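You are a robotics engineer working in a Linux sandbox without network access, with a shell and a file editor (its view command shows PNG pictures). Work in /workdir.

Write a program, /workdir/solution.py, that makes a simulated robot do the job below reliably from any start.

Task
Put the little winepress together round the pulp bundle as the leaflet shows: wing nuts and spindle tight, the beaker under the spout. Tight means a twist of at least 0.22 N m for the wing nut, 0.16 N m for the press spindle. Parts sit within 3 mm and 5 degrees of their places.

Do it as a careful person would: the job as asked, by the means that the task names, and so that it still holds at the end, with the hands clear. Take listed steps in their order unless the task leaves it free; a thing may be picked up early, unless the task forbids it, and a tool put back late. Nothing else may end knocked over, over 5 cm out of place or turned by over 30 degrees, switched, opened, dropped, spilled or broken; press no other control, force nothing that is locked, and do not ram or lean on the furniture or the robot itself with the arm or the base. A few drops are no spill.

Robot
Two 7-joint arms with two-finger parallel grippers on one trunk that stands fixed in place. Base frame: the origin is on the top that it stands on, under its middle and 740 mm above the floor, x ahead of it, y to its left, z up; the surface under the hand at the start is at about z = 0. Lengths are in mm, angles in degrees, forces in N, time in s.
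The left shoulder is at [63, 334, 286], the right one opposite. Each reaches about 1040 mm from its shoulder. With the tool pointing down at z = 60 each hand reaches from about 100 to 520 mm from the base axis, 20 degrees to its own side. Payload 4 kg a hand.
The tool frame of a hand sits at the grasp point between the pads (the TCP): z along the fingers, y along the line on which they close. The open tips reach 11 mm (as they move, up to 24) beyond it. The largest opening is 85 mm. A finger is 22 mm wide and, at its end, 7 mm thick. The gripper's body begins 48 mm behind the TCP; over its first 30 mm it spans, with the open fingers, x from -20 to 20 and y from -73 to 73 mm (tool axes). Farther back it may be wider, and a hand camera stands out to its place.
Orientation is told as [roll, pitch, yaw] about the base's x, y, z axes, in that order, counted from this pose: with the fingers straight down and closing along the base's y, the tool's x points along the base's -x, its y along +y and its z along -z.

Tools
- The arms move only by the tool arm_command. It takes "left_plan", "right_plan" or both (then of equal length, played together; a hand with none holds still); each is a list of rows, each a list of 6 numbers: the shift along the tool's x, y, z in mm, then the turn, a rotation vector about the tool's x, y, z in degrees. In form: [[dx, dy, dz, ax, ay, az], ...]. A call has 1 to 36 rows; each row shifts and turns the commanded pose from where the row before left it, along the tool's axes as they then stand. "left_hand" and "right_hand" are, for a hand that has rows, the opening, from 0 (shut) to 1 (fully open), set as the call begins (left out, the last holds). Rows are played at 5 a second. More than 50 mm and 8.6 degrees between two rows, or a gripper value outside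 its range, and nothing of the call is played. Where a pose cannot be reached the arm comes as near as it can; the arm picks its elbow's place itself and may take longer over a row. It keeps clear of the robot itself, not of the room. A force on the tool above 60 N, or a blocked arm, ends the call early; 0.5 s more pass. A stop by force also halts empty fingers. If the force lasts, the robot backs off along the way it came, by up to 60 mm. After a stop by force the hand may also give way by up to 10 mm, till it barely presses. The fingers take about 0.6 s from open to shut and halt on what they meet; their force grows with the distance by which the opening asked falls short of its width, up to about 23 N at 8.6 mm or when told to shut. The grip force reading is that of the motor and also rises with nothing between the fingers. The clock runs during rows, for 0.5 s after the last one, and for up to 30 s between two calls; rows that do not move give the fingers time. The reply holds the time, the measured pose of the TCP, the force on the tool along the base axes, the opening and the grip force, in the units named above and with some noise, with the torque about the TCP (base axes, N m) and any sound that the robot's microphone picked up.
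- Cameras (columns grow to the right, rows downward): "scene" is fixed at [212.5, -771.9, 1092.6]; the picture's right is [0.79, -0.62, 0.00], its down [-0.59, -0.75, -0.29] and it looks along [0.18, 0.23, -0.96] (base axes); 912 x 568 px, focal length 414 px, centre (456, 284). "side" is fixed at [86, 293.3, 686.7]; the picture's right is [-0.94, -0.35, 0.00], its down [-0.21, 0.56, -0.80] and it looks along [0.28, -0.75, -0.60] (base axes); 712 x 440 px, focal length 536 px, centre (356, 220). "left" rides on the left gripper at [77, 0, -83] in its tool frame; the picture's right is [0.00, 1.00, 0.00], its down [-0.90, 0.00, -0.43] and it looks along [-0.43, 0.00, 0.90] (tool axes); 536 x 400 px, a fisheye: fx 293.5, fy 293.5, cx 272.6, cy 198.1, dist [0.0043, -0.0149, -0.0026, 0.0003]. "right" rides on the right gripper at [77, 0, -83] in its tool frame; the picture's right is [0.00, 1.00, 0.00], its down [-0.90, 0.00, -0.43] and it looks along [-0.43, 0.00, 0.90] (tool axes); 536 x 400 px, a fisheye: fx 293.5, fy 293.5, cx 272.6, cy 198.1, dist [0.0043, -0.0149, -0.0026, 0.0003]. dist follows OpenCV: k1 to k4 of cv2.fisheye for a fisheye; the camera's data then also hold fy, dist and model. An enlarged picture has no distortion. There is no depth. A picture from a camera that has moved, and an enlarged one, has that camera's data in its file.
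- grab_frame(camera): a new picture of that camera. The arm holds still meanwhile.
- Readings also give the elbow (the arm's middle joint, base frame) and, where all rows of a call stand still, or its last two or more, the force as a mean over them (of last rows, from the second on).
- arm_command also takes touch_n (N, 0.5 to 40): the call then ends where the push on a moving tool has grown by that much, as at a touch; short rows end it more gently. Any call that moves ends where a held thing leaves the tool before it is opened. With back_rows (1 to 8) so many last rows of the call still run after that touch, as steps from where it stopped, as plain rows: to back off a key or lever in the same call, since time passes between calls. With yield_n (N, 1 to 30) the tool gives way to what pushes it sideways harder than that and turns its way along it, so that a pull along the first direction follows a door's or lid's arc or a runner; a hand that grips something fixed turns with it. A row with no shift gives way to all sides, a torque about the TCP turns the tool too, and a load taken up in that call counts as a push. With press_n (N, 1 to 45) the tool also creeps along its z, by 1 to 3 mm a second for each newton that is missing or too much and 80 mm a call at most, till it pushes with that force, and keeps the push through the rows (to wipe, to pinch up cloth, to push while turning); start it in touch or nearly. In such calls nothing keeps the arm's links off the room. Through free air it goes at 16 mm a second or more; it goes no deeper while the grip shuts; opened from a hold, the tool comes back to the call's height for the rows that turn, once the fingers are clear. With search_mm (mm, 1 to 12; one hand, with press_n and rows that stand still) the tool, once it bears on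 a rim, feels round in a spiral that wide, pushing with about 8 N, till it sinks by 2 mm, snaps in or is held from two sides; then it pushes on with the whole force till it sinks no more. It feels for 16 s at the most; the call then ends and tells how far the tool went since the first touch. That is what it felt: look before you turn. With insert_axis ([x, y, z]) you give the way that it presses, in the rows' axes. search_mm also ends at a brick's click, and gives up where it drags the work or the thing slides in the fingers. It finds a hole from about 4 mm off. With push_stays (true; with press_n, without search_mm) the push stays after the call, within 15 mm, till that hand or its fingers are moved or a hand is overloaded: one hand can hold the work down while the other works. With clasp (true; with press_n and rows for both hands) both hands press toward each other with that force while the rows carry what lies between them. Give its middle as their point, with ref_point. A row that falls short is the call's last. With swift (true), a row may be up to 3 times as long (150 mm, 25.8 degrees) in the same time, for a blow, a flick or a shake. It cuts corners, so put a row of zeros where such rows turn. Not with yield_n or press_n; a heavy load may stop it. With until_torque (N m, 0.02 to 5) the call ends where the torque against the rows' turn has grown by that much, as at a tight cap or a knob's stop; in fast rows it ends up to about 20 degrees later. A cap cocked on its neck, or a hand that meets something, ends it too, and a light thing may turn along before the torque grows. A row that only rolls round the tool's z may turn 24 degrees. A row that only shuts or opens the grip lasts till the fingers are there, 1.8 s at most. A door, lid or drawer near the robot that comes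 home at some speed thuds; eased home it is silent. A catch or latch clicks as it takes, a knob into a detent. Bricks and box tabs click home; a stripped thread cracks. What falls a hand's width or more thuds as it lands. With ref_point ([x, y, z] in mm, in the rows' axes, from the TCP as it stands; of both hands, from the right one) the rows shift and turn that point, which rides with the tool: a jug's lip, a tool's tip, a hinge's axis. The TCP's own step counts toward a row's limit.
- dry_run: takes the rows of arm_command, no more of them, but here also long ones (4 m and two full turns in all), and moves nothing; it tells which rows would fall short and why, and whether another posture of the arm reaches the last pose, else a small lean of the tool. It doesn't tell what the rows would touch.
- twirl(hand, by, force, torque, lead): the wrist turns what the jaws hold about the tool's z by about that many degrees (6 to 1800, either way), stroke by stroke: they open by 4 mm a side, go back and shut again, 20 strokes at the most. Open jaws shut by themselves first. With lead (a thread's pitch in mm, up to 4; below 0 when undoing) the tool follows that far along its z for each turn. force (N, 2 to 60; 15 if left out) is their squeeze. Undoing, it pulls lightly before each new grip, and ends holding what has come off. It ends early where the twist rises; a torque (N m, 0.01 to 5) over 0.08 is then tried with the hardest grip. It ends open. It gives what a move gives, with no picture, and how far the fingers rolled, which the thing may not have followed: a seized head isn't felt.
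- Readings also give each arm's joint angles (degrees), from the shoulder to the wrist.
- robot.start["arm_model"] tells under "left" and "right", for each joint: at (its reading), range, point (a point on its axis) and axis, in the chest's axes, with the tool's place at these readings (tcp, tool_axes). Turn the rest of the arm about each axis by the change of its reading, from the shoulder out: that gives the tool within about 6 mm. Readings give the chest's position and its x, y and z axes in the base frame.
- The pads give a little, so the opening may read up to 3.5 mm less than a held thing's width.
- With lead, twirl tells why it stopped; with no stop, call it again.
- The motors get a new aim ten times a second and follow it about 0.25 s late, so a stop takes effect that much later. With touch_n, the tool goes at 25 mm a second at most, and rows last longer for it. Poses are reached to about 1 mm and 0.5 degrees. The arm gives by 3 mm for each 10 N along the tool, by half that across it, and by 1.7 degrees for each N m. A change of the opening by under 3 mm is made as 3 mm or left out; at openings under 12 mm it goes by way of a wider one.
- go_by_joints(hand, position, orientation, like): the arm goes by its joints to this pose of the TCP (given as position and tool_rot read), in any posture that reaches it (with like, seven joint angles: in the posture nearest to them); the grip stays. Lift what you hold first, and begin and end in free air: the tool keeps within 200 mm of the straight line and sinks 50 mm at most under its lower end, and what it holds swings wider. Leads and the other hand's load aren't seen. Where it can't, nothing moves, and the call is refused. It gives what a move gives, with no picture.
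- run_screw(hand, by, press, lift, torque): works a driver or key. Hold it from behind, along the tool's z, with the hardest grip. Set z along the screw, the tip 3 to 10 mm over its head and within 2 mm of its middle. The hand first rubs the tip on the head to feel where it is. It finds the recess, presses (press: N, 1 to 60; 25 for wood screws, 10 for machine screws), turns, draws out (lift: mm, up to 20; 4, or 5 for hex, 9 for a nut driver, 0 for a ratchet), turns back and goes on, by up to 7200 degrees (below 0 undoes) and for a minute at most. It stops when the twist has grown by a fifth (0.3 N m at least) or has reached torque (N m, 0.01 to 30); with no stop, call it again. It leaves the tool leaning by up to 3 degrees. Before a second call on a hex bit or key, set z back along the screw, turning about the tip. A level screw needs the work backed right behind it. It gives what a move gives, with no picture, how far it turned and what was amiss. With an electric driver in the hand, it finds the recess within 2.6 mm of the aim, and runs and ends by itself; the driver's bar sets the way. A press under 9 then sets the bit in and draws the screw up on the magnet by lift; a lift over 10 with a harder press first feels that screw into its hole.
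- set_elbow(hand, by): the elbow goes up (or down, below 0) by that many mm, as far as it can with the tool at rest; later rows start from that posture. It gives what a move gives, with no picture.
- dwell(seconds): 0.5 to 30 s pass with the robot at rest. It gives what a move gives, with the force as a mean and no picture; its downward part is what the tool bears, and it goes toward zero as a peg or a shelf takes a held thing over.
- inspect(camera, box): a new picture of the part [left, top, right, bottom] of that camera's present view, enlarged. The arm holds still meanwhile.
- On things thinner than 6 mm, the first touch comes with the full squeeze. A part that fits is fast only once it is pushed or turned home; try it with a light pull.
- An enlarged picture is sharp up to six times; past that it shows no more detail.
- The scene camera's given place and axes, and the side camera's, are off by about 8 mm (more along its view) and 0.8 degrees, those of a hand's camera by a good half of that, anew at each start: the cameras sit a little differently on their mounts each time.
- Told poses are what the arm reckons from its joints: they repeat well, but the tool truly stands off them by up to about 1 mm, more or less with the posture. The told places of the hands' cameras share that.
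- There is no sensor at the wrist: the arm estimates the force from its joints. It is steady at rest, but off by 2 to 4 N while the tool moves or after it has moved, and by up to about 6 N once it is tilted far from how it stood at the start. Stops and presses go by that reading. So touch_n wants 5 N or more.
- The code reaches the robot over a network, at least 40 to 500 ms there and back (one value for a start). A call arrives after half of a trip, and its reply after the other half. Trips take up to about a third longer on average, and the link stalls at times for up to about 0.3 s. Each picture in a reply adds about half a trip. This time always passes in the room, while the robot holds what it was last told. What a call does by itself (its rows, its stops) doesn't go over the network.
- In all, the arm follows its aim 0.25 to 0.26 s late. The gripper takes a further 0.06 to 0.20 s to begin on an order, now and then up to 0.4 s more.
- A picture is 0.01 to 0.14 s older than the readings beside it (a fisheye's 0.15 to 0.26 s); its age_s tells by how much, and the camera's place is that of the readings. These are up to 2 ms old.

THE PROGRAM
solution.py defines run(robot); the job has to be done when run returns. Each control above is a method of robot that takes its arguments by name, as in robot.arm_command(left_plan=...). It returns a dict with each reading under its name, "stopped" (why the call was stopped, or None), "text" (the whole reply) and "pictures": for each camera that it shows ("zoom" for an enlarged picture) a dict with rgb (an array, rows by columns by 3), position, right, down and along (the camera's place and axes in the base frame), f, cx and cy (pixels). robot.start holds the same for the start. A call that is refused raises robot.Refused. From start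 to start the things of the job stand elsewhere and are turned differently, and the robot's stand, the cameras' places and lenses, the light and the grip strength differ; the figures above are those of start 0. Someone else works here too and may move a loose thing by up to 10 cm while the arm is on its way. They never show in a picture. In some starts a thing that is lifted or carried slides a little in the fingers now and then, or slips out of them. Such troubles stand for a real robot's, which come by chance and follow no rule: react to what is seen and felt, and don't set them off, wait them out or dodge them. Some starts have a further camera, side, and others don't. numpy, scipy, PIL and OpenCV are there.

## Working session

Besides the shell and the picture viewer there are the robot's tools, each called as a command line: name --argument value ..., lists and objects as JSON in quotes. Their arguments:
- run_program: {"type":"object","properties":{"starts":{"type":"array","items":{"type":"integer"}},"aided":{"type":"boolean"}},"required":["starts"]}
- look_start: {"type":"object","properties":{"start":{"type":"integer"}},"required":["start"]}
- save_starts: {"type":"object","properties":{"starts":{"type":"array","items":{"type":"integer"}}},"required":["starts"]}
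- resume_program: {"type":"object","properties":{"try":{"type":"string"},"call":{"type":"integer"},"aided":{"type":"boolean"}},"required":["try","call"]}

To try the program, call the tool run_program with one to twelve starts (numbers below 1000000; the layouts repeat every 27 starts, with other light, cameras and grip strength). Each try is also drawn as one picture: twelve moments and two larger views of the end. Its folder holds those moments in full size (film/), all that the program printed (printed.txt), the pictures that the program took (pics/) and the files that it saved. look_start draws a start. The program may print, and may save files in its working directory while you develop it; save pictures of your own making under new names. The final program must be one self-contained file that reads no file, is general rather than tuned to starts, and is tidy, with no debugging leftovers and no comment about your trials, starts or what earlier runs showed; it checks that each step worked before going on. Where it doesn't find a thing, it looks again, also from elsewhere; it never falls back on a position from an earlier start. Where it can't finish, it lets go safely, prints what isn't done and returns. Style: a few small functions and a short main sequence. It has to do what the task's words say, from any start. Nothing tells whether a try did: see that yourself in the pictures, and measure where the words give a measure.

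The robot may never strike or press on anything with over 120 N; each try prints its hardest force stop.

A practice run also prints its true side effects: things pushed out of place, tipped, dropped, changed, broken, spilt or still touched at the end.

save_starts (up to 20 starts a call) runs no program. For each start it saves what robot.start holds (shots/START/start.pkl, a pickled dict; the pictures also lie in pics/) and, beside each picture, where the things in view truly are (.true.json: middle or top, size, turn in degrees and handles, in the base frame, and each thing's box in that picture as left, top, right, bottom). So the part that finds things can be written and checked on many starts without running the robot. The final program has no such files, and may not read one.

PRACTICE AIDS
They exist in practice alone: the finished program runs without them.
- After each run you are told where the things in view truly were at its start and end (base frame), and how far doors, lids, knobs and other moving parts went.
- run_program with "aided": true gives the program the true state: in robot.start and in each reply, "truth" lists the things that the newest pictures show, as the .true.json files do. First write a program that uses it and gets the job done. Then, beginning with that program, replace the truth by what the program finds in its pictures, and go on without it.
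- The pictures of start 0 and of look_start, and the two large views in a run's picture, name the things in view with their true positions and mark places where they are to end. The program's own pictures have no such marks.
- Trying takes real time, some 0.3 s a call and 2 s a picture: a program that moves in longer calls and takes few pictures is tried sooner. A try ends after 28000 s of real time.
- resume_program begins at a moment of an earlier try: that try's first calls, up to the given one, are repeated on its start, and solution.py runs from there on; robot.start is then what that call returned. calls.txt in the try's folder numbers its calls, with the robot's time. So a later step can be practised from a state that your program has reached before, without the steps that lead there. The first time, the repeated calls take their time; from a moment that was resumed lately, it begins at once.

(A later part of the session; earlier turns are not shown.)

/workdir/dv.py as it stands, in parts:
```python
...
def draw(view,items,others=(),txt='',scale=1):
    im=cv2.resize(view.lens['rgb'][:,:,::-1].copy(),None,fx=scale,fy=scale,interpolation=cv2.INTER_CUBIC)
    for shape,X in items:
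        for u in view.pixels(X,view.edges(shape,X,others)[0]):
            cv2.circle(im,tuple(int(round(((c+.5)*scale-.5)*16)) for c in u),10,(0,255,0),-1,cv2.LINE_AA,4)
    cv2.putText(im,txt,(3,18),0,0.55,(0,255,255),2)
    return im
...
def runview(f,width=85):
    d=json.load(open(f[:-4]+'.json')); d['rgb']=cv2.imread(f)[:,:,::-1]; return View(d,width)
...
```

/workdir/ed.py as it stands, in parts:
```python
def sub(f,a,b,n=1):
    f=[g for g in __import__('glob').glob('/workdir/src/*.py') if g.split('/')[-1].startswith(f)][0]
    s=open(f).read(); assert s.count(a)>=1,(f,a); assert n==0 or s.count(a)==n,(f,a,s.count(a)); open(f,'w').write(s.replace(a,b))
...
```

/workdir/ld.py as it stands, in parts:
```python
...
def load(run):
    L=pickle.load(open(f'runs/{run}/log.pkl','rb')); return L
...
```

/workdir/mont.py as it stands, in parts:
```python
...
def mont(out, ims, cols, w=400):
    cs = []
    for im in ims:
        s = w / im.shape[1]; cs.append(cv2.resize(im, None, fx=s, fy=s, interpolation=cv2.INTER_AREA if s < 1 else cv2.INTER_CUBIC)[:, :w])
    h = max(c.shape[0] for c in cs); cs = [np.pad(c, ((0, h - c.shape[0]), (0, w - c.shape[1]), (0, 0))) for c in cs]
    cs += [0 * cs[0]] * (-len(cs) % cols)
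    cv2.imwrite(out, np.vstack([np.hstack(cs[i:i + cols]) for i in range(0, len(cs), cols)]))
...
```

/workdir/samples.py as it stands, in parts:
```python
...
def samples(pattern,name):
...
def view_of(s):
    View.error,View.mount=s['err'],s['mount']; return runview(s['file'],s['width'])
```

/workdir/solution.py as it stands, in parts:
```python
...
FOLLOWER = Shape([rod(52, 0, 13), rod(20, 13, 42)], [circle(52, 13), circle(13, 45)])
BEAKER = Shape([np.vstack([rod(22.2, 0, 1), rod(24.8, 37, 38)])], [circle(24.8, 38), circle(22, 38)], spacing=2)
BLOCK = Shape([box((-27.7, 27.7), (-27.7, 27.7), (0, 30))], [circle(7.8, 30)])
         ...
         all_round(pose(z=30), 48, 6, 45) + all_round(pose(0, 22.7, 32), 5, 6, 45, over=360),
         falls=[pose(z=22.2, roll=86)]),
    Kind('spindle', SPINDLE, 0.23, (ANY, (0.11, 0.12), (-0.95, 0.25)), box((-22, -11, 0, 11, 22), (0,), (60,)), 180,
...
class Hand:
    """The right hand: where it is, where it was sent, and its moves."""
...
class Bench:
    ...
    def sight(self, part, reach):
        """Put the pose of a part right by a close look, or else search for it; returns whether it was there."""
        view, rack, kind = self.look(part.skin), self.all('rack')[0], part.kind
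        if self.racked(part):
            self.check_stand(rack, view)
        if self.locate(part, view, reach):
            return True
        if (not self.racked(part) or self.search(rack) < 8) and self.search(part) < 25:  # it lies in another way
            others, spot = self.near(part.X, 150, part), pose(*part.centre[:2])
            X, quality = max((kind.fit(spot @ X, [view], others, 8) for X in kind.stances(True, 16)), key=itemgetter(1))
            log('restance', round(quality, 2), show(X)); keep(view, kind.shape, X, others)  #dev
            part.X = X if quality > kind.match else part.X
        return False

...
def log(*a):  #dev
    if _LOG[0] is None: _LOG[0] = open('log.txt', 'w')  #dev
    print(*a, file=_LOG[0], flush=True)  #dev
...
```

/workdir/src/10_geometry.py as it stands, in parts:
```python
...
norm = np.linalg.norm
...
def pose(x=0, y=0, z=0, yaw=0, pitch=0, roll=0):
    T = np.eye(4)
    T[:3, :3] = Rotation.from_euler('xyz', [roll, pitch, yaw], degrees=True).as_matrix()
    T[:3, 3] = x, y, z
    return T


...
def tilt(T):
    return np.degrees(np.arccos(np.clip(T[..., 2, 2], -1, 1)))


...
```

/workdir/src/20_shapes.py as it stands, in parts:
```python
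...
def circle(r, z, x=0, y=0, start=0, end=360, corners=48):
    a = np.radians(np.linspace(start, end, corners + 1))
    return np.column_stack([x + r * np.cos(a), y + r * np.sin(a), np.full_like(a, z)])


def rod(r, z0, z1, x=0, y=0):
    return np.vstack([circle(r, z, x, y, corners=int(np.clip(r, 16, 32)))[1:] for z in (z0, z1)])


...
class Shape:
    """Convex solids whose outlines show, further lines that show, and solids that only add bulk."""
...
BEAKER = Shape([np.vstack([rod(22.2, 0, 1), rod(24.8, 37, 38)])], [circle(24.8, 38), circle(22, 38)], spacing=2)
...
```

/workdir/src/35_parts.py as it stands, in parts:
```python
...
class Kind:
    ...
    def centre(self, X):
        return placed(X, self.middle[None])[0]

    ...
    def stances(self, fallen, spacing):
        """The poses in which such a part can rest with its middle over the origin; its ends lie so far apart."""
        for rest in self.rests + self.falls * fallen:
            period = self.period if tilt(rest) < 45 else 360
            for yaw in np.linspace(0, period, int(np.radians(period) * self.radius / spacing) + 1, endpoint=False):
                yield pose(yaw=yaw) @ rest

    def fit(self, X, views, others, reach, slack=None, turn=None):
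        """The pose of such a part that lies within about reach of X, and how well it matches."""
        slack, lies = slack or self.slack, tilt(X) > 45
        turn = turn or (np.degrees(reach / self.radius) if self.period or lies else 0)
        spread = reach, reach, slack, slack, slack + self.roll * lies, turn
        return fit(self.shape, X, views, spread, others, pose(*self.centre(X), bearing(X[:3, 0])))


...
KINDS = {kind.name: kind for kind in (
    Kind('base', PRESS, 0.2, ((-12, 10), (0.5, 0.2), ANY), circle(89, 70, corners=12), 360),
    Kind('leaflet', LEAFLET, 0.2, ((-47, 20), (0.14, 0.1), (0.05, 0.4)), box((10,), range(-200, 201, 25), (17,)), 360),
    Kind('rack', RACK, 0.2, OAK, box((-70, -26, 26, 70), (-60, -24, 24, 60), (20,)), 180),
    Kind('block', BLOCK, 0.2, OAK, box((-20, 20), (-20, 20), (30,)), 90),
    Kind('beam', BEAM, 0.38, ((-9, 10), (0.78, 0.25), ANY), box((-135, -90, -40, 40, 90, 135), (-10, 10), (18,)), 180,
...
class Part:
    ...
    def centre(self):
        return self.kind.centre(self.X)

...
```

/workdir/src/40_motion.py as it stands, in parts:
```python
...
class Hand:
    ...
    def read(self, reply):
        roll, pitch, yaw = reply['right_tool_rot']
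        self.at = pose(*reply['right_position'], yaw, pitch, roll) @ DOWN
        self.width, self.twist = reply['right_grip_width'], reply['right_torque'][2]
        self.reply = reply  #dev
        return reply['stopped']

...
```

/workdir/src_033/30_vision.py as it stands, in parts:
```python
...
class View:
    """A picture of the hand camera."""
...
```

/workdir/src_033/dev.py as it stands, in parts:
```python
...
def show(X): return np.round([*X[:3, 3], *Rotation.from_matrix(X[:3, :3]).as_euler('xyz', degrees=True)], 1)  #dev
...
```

```bash
cd /workdir && cat > t19.py <<'EOF'
exec(open('samples.py').read())
S=samples('03[03]_*','beaker'); print(len(S))
k=KINDS['beaker']
def mk(r0,z0,r1,rb): return Shape([np.vstack([rod(rb,0,0.1),rod(r0,z0,z0+0.1),rod(r1,37,38)])],[circle(24.8,38),circle(22,38)],spacing=2)
V={'old':BEAKER,'cyl24':mk(24,2.5,24.5,21.5),'cyl24.5':mk(24.5,2.5,24.5,22),'c23':mk(23,2,24.8,21),'cyl25':mk(24.9,3,24.9,22)}
S=S[::3][:30]; views=[(view_of(s),s) for s in S]
for n,sh in V.items():
    k.shape=sh; qs=[];ds=[]
    for v,s in views:
        View.error,View.mount=s['err'],s['mount']
        if s['mode']=='locate' and tilt(s['X'])<45: X,q=k.fit(s['X'],[v],(),2); qs.append(q); ds.append(norm((X-s['X'])[:2,3]))
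    print(n,np.round(np.mean(qs),3),np.round(min(qs),3),np.round(np.mean(ds),2),len(qs))
st=pickle.load(open('runs/033_start72/state_tightspindle0.pkl','rb')); View.error,View.mount=st[1],st[2]
fs=sorted(glob.glob('runs/033_start72/pics/*_zoom.png'),key=lambda f:int(f.split('/')[-1].split('_')[0])); ims=[]
for n,sh in V.items():
    k.shape=sh; out=[]
    for f in fs[-6:][::2]:
        v=runview(f); X,q=max((k.fit(pose(110,-510,0,yaw)@pose(0,19,24.3,roll=90),[v],(),5) for yaw in range(0,360,20)),key=itemgetter(1)); out.append((round(q,2),show(X)[5],k.centre(X).round(1).tolist()))
        if n in('cyl24.5','old'): ims.append(draw(v,[(sh,X)]))
    print(n,out)
mont('my/m.png',ims,3,400)
EOF
python3 t19.py
```

```text
104
old 0.418 0.02 0.78 16
cyl24 0.422 -0.0 1.04 16
cyl24.5 0.398 0.003 0.75 16
c23 0.417 0.003 1.14 16
cyl25 0.412 0.02 1.14 16
old [(0.4, np.float64(-106.7), [109.9, -508.6, 23.8]), (0.42, np.float64(-108.2), [111.0, -508.6, 24.4]), (0.41, np.float64(-109.2), [111.1, -509.0, 25.1])]
cyl24 [(0.42, np.float64(-106.8), [109.9, -508.9, 24.0]), (0.44, np.float64(-108.3), [110.9, -508.8, 24.6]), (0.41, np.float64(-107.5), [110.6, -507.7, 24.5])]
cyl24.5 [(0.41, np.float64(-106.8), [110.1, -508.3, 23.4]), (0.39, np.float64(-107.8), [110.8, -507.8, 24.0]), (0.4, np.float64(-105.3), [110.7, -507.4, 23.8])]
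c23 [(0.43, np.float64(-106.6), [109.7, -509.3, 24.7]), (0.44, np.float64(-108.3), [111.0, -508.9, 24.6]), (0.45, np.float64(-108.5), [110.8, -509.1, 25.0])]
cyl25 [(0.38, np.float64(-106.7), [110.1, -508.2, 23.7]), (0.38, np.float64(-107.9), [110.9, -507.3, 23.5]), (0.4, np.float64(-107.2), [110.5, -507.5, 24.0])]
```

View /workdir/my/m.png

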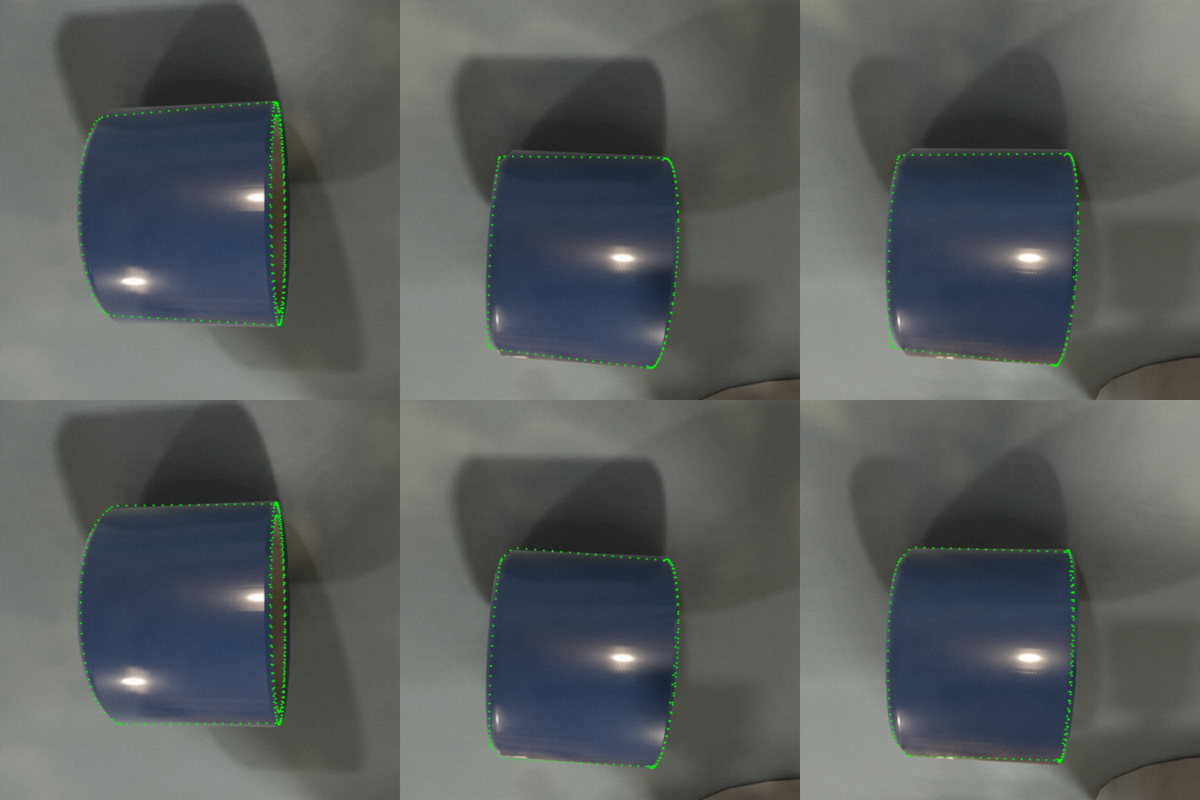

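```bash
cd /workdir && cat > t20.py <<'EOF'
exec(open('samples.py').read())
k=KINDS['beaker']
k.shape=Shape([np.vstack([rod(21,0,0.1),rod(23.2,2,2.1),rod(24.8,37,38)])],[circle(24.8,38),circle(22,38)],spacing=2)
k.falls=[pose(*-k.centre(X)[:2])@X for X in [pose(z=23.1,roll=87.4)]]
st=pickle.load(open('runs/033_start72/state_tightspindle0.pkl','rb')); View.error,View.mount=st[1],st[2]
fs=sorted(glob.glob('runs/033_start72/pics/*_zoom.png'),key=lambda f:int(f.split('/')[-1].split('_')[0])); ims=[]
for reach in (8,14,20):
    out=[];t=time.time()
    for f in fs[-6:]:
        v=runview(f); R=sorted((k.fit(pose(128,-529)@X,[v],(),reach) for X in k.stances(True,16)),key=lambda r:-r[1]); X,q=R[0]
        X2,q2=k.fit(X,[v],(),3)
        out.append((round(q,2),round(q2,2),int(show(X2)[5]),int(tilt(X2)),k.centre(X2).round().tolist()))
    print(reach,round((time.time()-t)/6,1),out)
EOF
python3 t20.py; grep -n "SEARCH\|candidate beaker\|found beaker\|locate beaker\|hold beaker\|TROUBLE" runs/033_start72/log.txt | tail -60 | cut -c1-150 | head -50
```

```text
8 1.2 [(0.37, 0.43, -105, 88, [109.0, -510.0, 25.0]), (0.34, 0.49, -106, 88, [109.0, -510.0, 25.0]), (0.23, 0.24, 74, 87, [110.0, -509.0, 24.0]), (0.41, 0.41, -105, 88, [145.0, -527.0, 24.0]), (0.28, 0.41, -105, 88, [111.0, -508.0, 24.0]), (0.47, 0.51, -105, 88, [110.0, -511.0, 25.0])]
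14 1.3 [(0.43, 0.44, -106, 88, [109.0, -510.0, 25.0]), (0.38, 0.49, -105, 88, [109.0, -510.0, 25.0]), (0.38, 0.4, -105, 88, [111.0, -508.0, 24.0]), (0.49, 0.48, -105, 88, [110.0, -509.0, 25.0]), (0.39, 0.42, -105, 87, [110.0, -509.0, 25.0]), (0.49, 0.51, -106, 88, [110.0, -511.0, 25.0])]
20 1.3 [(0.37, 0.43, -105, 88, [109.0, -510.0, 25.0]), (0.38, 0.48, -105, 88, [110.0, -509.0, 25.0]), (0.38, 0.41, -105, 88, [111.0, -509.0, 24.0]), (0.4, 0.41, -105, 88, [145.0, -527.0, 24.0]), (0.36, 0.43, -105, 88, [111.0, -508.0, 25.0]), (0.5, 0.51, -106, 88, [110.0, -511.0, 25.0])]
1578:  candidate beaker [ 323.3 -687.6   21.9   86.1    0.   172.6] 0.16 0.02
1579:  candidate beaker [ 515.8 -464.3   22.3   86.1   -0.   -83.5] 0.05 0.0
1580:  candidate beaker [ 427.8 -651.7   -0.1   -0.2   -0.     0. ] 0.21 0.05
1581:found beaker [ 103.8 -510.    22.1   85.6    0.    -4.1]
1582:TROUBLE the beaker lies where it cannot be gripped
1586:locate beaker 0.16 [ 108.7 -510.9   25.   104.4  -11.4  -10.1] moved [ 4.9  2.8  0.8 18.1 -5.  11.9]
1588:SEARCH beaker
1601:  candidate beaker [ 289.9 -580.8   22.4   86.7   -0.    50.9] 0.18 0.07
1602:  candidate beaker [  89.1 -506.5   22.6   87.8    0.    75.9] 0.3 0.09
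1603:  candidate beaker [ 357.7 -622.2   22.3   85.8   -0.  -122.4] 0.22 0.06
1604:  candidate beaker [ 107.7 -505.5   22.2   85.9   -0.   -13.6] 0.2 0.11
1605:  candidate beaker [ 528.6 -476.3   22.3   86.1   -0.  -108.7] 0.13 0.02
1606:  candidate beaker [ 326.6 -687.1   21.8   85.9   -0.   176.1] 0.19 0.02
1607:  candidate beaker [ 163.3 -524.    21.9   86.    -0.  -104.8] 0.17 0.09
1608:  candidate beaker [ 455.8 -450.6   22.2   85.8    0.    81.5] 0.19 0.04
1609:found beaker [ 107.7 -505.5   22.2   85.9   -0.   -13.6]
1613:locate beaker 0.19 [ 112.7 -504.    25.1   71.3    1.8  -29.2] moved [  4.5   3.1  -2.4 -14.3 -15.   -4.9]
1615:SEARCH beaker
1632:  candidate beaker [ 503.1 -429.3   22.    85.7    0.   -44.1] 0.17 0.01
1633:  candidate beaker [  89.5 -506.5   22.2   87.5    0.    75.5] 0.29 0.12
1634:  candidate beaker [ 289.3 -574.1   22.2   86.     0.    91.8] 0.12 0.01
1635:  candidate beaker [ 324.3 -686.2   22.    86.     0.   170.8] 0.16 0.01
1636:  candidate beaker [ 374.7 -836.7   22.3   86.    -0.   -11.1] 0.21 0.0
1637:  candidate beaker [ 293.4 -612.5   21.8   85.9    0.   112.8] 0.11 0.01
1638:  candidate beaker [ 118.8 -449.9   21.5   86.1    0.    -2.1] 0.12 0.07
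1639:  candidate beaker [ 365.4 -614.5   22.6   85.8   -0.  -111.4] 0.1 0.03
1640:found beaker [  89.5 -506.5   22.2   87.5    0.    75.5]
1644:locate beaker 0.19 [  88.9 -500.5   22.2   88.1    0.1   67.6] moved [ 5.6  0.  -2.1  0.5 -7.9 -0.4]
1646:SEARCH beaker
1659:  candidate beaker [ 290.5 -583.    22.2   85.8   -0.    51.1] 0.15 0.06
1660:  candidate beaker [ 357.4 -622.9   22.4   86.2   -0.  -120.7] 0.19 0.06
1661:  candidate beaker [ 100.8 -528.7   22.2   86.7    0.   160. ] 0.25 0.12
1662:  candidate beaker [ 107.7 -508.1   22.2   85.8   -0.    -6.3] 0.19 0.07
1663:  candidate beaker [ 485.6 -434.7   22.4   86.1   -0.   -38.1] 0.14 0.01
1664:  candidate beaker [ 368.8 -699.    22.4   86.1   -0.   160.8] 0.21 0.07
1665:  candidate beaker [ 327.9 -687.1   21.9   85.9   -0.   177.6] 0.18 0.02
1666:  candidate beaker [ 369.3 -836.    22.3   86.     0.    -5.3] 0.22 0.01
1667:found beaker [ 100.8 -528.7   22.2   86.7    0.   160. ]
1669:SEARCH beaker
1682:  candidate beaker [ 499.6 -448.2   22.2   86.1   -0.   -55.7] 0.02 0.0
1683:  candidate beaker [  88.4 -507.2   22.5   87.3   -0.    75.2] 0.29 0.1
1684:  candidate beaker [ 299.8 -593.8   22.3   86.    -0.   126.6] 0.0 0.0
1685:  candidate beaker [ 106.8 -508.    22.4   85.6   -0.    -5.2] 0.19 0.08
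1686:  candidate beaker [ 163.5 -524.7   21.8   85.8   -0.  -105.6] 0.17 0.1
1687:  candidate beaker [ 366.3 -825.9   22.2   85.9   -0.    -0.2] 0.12 0.01
1688:  candidate beaker [ 482.9 -431.7   22.3   86.     0.   -26.3] 0.13 0.01
1689:  candidate beaker [ 356.6 -623.3   22.    86.    -0.  -119.1] 0.18 0.05
1690:found beaker [ 163.5 -524.7   21.8   85.8   -0.  -105.6]
1691:TROUBLE the beaker lies where it cannot be gripped
1693:SEARCH beaker
```

```bash
cd /workdir && cat > e6.py <<'EOF'
exec(open('ed.py').read())
sub('20',"Shape([np.vstack([rod(22.2, 0, 1), rod(24.8, 37, 38)])], [circle(24.8, 38), circle(22, 38)], spacing=2)",
 "Shape([np.vstack([rod(21, 0, 1), rod(23.2, 2, 3), rod(24.8, 37, 38)])], [circle(24.8, 38), circle(22, 38)],\n               spacing=2)")
sub('35',"falls=[pose(z=22.2, roll=86)]","falls=[pose(z=23.1, roll=87.4)]")
sub('50',"kind.fit(spot @ X, [view], others, 8)","kind.fit(spot @ X, [view], others, 14)")
EOF
python3 e6.py; cat ed.py; cat build.py; cat an.py; cat slips.py; cat > x_drop.py <<'EOF'
_rng = np.random.default_rng()
_PLAN = {}
_B = []
_play, _install = Hand.play, install
def play(self, path, width=None, **options):
    b = _B[0] if _B else None
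    if b and b.held is not None and _PLAN.get(id(b.held)) and not options and width is None and len(path) > 3 and self.width > 2:
        lift = norm((path[-1] - path[0])[:2, 3]) < 40 and len(path) < 14
        if not lift or _rng.random() < 0.2:
            _PLAN[id(b.held)] = False
            n = int(_rng.integers(2, len(path)))
            _play(self, path[:n]); log('XDROP', b.held.kind.name, show(self.at @ b.hold))
            _play(self, [self.aim], min(85, self.width + 14)); _play(self, [self.aim], 0)
            return _play(self, path[n:])
    return _play(self, path, width, **options)
Hand.play = play
def install(bench, part, job):
    _B[:] = [bench]
    _PLAN[id(part)] = _rng.random() < DROP_P.get(part.kind.name, 0.6)
    had = _PLAN[id(part)]; t = bench.hand.reply['time']
    try:
        _install(bench, part, job); log('XDONE', part.kind.name, had, round(bench.hand.reply['time'] - t))
    except Failed as e:
        log('XFAIL', part.kind.name, had, e)
        if part.kind.name == 'beam': raise
DROP_P = dict(stave=0.25, nut=0.6, beam=0.4, hoop=0.5, follower=0.5, bundle=0.5, spindle=0.7, beaker=0.7)
STEPS = tuple(s for s in STEPS if 'tightening' not in s[0])
EOF
python3 build.py x_drop.py && python3 -c "import ast;ast.parse(open('solution.py').read())"; python3 slips.py '03*' | tail -40 | cut -c1-170
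```

```text
def sub(f,a,b,n=1):
    f=[g for g in __import__('glob').glob('/workdir/src/*.py') if g.split('/')[-1].startswith(f)][0]
    s=open(f).read(); assert s.count(a)>=1,(f,a); assert n==0 or s.count(a)==n,(f,a,s.count(a)); open(f,'w').write(s.replace(a,b))
def between(f,a,b,new):
    """replace from a up to (not including) b"""
    f=[g for g in __import__('glob').glob('/workdir/src/*.py') if g.split('/')[-1].startswith(f)][0]
    s=open(f).read(); i=s.index(a); j=s.index(b,i+1) if b else len(s); open(f,'w').write(s[:i]+new+s[j:])
import glob,sys,re
# build.py [final] | build.py testfile
parts=[open(f).read() for f in sorted(glob.glob('src/[0-9]*.py'))]
src=''.join(parts)
if sys.argv[1:]==['final']:
    src=''.join(l for l in src.splitlines(True) if '#dev' not in l)
else:
    src+='\n\n'+open('src/dev.py').read()+''.join('\n\n'+open(f).read() for f in sys.argv[1:])
open('solution.py','w').write(src); compile(src,'solution.py','exec'); print(len(src.splitlines()),'lines')
# an.py runprefix [starts]: anomalies only
import sys,re,glob
def nums(s): return [float(x) for x in re.findall(r'-?\d+\.?\d*',s)]
for d in sorted(glob.glob(f'runs/{sys.argv[1]}_start*')):
    if sys.argv[2:] and d.split('start')[1] not in sys.argv[2:]: continue
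    out=[];cur=[];odd=False;t=0;T0=0
    for l in open(d+'/log.txt'):
        l=re.sub(r'\s+',' ',l).replace('[ ','[').strip(); w=l.split(' ')
        if w[0]=='t':
            t=float(w[1])
            m=re.search(r'(sound|heard|thud|crack|click|blocked|above 60|60 N|left the tool|leaves)[^|]*',l)
            if m: cur.append('{%s}'%m[0][:50]); odd=True
        elif w[0]=='locate': cur.append('L'+w[2])
        elif w[0]=='grip' and w[2]=='stop' and (not cur or cur[-1][0]!='L'): cur.append('stop')
        elif w[0]=='hold':
            v=nums(l.split('moved')[1]); cur.append('H'+w[2])
            if max(map(abs,v))>3.5: cur.append(str(v).replace(',','')); odd=True
        elif w[0]=='press':
            v=nums(l.split('moved')[1])
            if max(map(abs,v))>2.2 or float(w[1])<.26: cur.append('P%s%s'%(w[1],[v[0],v[1],v[5]])); odd=True
        elif w[0]=='put': cur.append('put'+w[-1])
        elif w[0]=='FEEL': cur.append('FEEL('+l.split('): ')[1][:22]+')' if '): ' in l else 'FEEL()'); odd=True
        elif w[0]=='offset': cur.append('off'+''.join(l.split(w[1])[1]))
        elif w[0] in('TROUBLE','GAVE'): cur.append('<%s@%d>'%(' '.join(w[1:])[:60],t)); odd=True
        elif w[0]=='NUDGE': cur.append('NUDGE'); odd=True
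        elif w[0]=='SEARCH': cur.append('SEARCH'); odd=True
        elif w[0]=='found' and out: cur.append('found'+str([round(x) for x in nums(l)]).replace(',',''))
        elif w[0]=='stroke': 
            if cur and cur[-1].startswith('str'): cur.pop()
            cur.append('str'+w[1])
        elif w[0]=='prove':
            if cur and cur[-1].startswith('pr'): cur.pop()
            cur.append('pr'+w[1])
        elif w[0]=='STATE':
            if w[1]=='survey': out.append('')
            elif odd or w[1][:4] in ('hoop','bund'): out.append(f'{w[1]}@{t:.0f}: '+' '.join(cur)[:600])
            cur=[];odd=False
    if cur: out.append('END: '+' '.join(cur)[:700])
    print(d[5:],'\n  '.join(out))
import glob,re,sys,pickle,numpy as np
for d in sorted(sum((glob.glob('runs/'+p) for p in sys.argv[1:]),[])):
    try: L=open(d+'/log.txt').read().split('\n')
    except: continue
    try: B=pickle.load(open(d+'/state_survey.pkl','rb'))[0][0][1]
    except: continue
    out=[]; last=-99
    for i,l in enumerate(L):
        if 'left the tool' in l and l.startswith('   t') :
            t=l.split()[1]; p=[float(x) for x in re.search(r'\[([^\]]*)\]',l.split('}')[-1])[1].split()]
            part=[m.split()[1] for m in L[:i] if m.startswith('grip ')][-1]
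            f=next((m for m in L[i:i+400] if m.startswith(('found','STATE'))),'')
            s=f'{part}@{t} z{p[2]:.0f} d{np.hypot(p[0]-B[0,3],p[1]-B[1,3]):.0f}'
            if f.startswith('found'):
                q=[float(x) for x in re.search(r'\[([^\]]*)\]',f)[1].split()]; s+=f'->d{np.hypot(q[0]-B[0,3],q[1]-B[1,3]):.0f} r{q[3]:.0f}/{q[4]:.0f}'
            nxt=next((m for m in L[i:] if m.startswith(('GAVE','STATE'))),''); s+=' OK' if nxt.startswith('STATE') else ' FAIL'
            out.append(s)
    if out: print(d[5:],' | '.join(out))
1546 lines
030_start51 nut@579.1 z31 d460->d472 r92/-21 OK
030_start52 stave@153.8 z254 d100->d179 r90/-0 FAIL
030_start54 bundle@100.5 z130 d328->d328 r1/-0 OK | nut@781.9 z76 d336->d334 r91/11 OK
030_start55 beam@1202.3 z248 d5 FAIL
030_start57 nut@705.1 z25 d469->d446 r1/0 OK
031_start59 bundle@123.7 z88 d391->d392 r-1/0 OK | nut@703.1 z44 d476->d500 r0/-0 OK | nut@815.7 z62 d476->d499 r90/5 OK | nut@865.0 z161 d472->d494 r0/-0 OK | spindle@12
031_start61 hoop@423.2 z187 d365->d350 r0/-0 OK | beam@623.9 z266 d9 FAIL | beam@687.9 z271 d3 FAIL | beam@865.1 z268 d8 FAIL | beam@988.8 z273 d11 FAIL
031_start63 hoop@582.3 z82 d217->d270 r0/0 OK
033_start70 nut@562.1 z74 d196->d198 r88/21 OK
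033_start72 beaker@1136.3 z119 d209->d285 r85/0 FAIL
033_start73 stave@170.4 z349 d142->d159 r-70/89 FAIL
033_start86 nut@620.9 z232 d243->d416 r-0/-0 OK | nut@776.0 z25 d476->d526 r94/-25 OK
```

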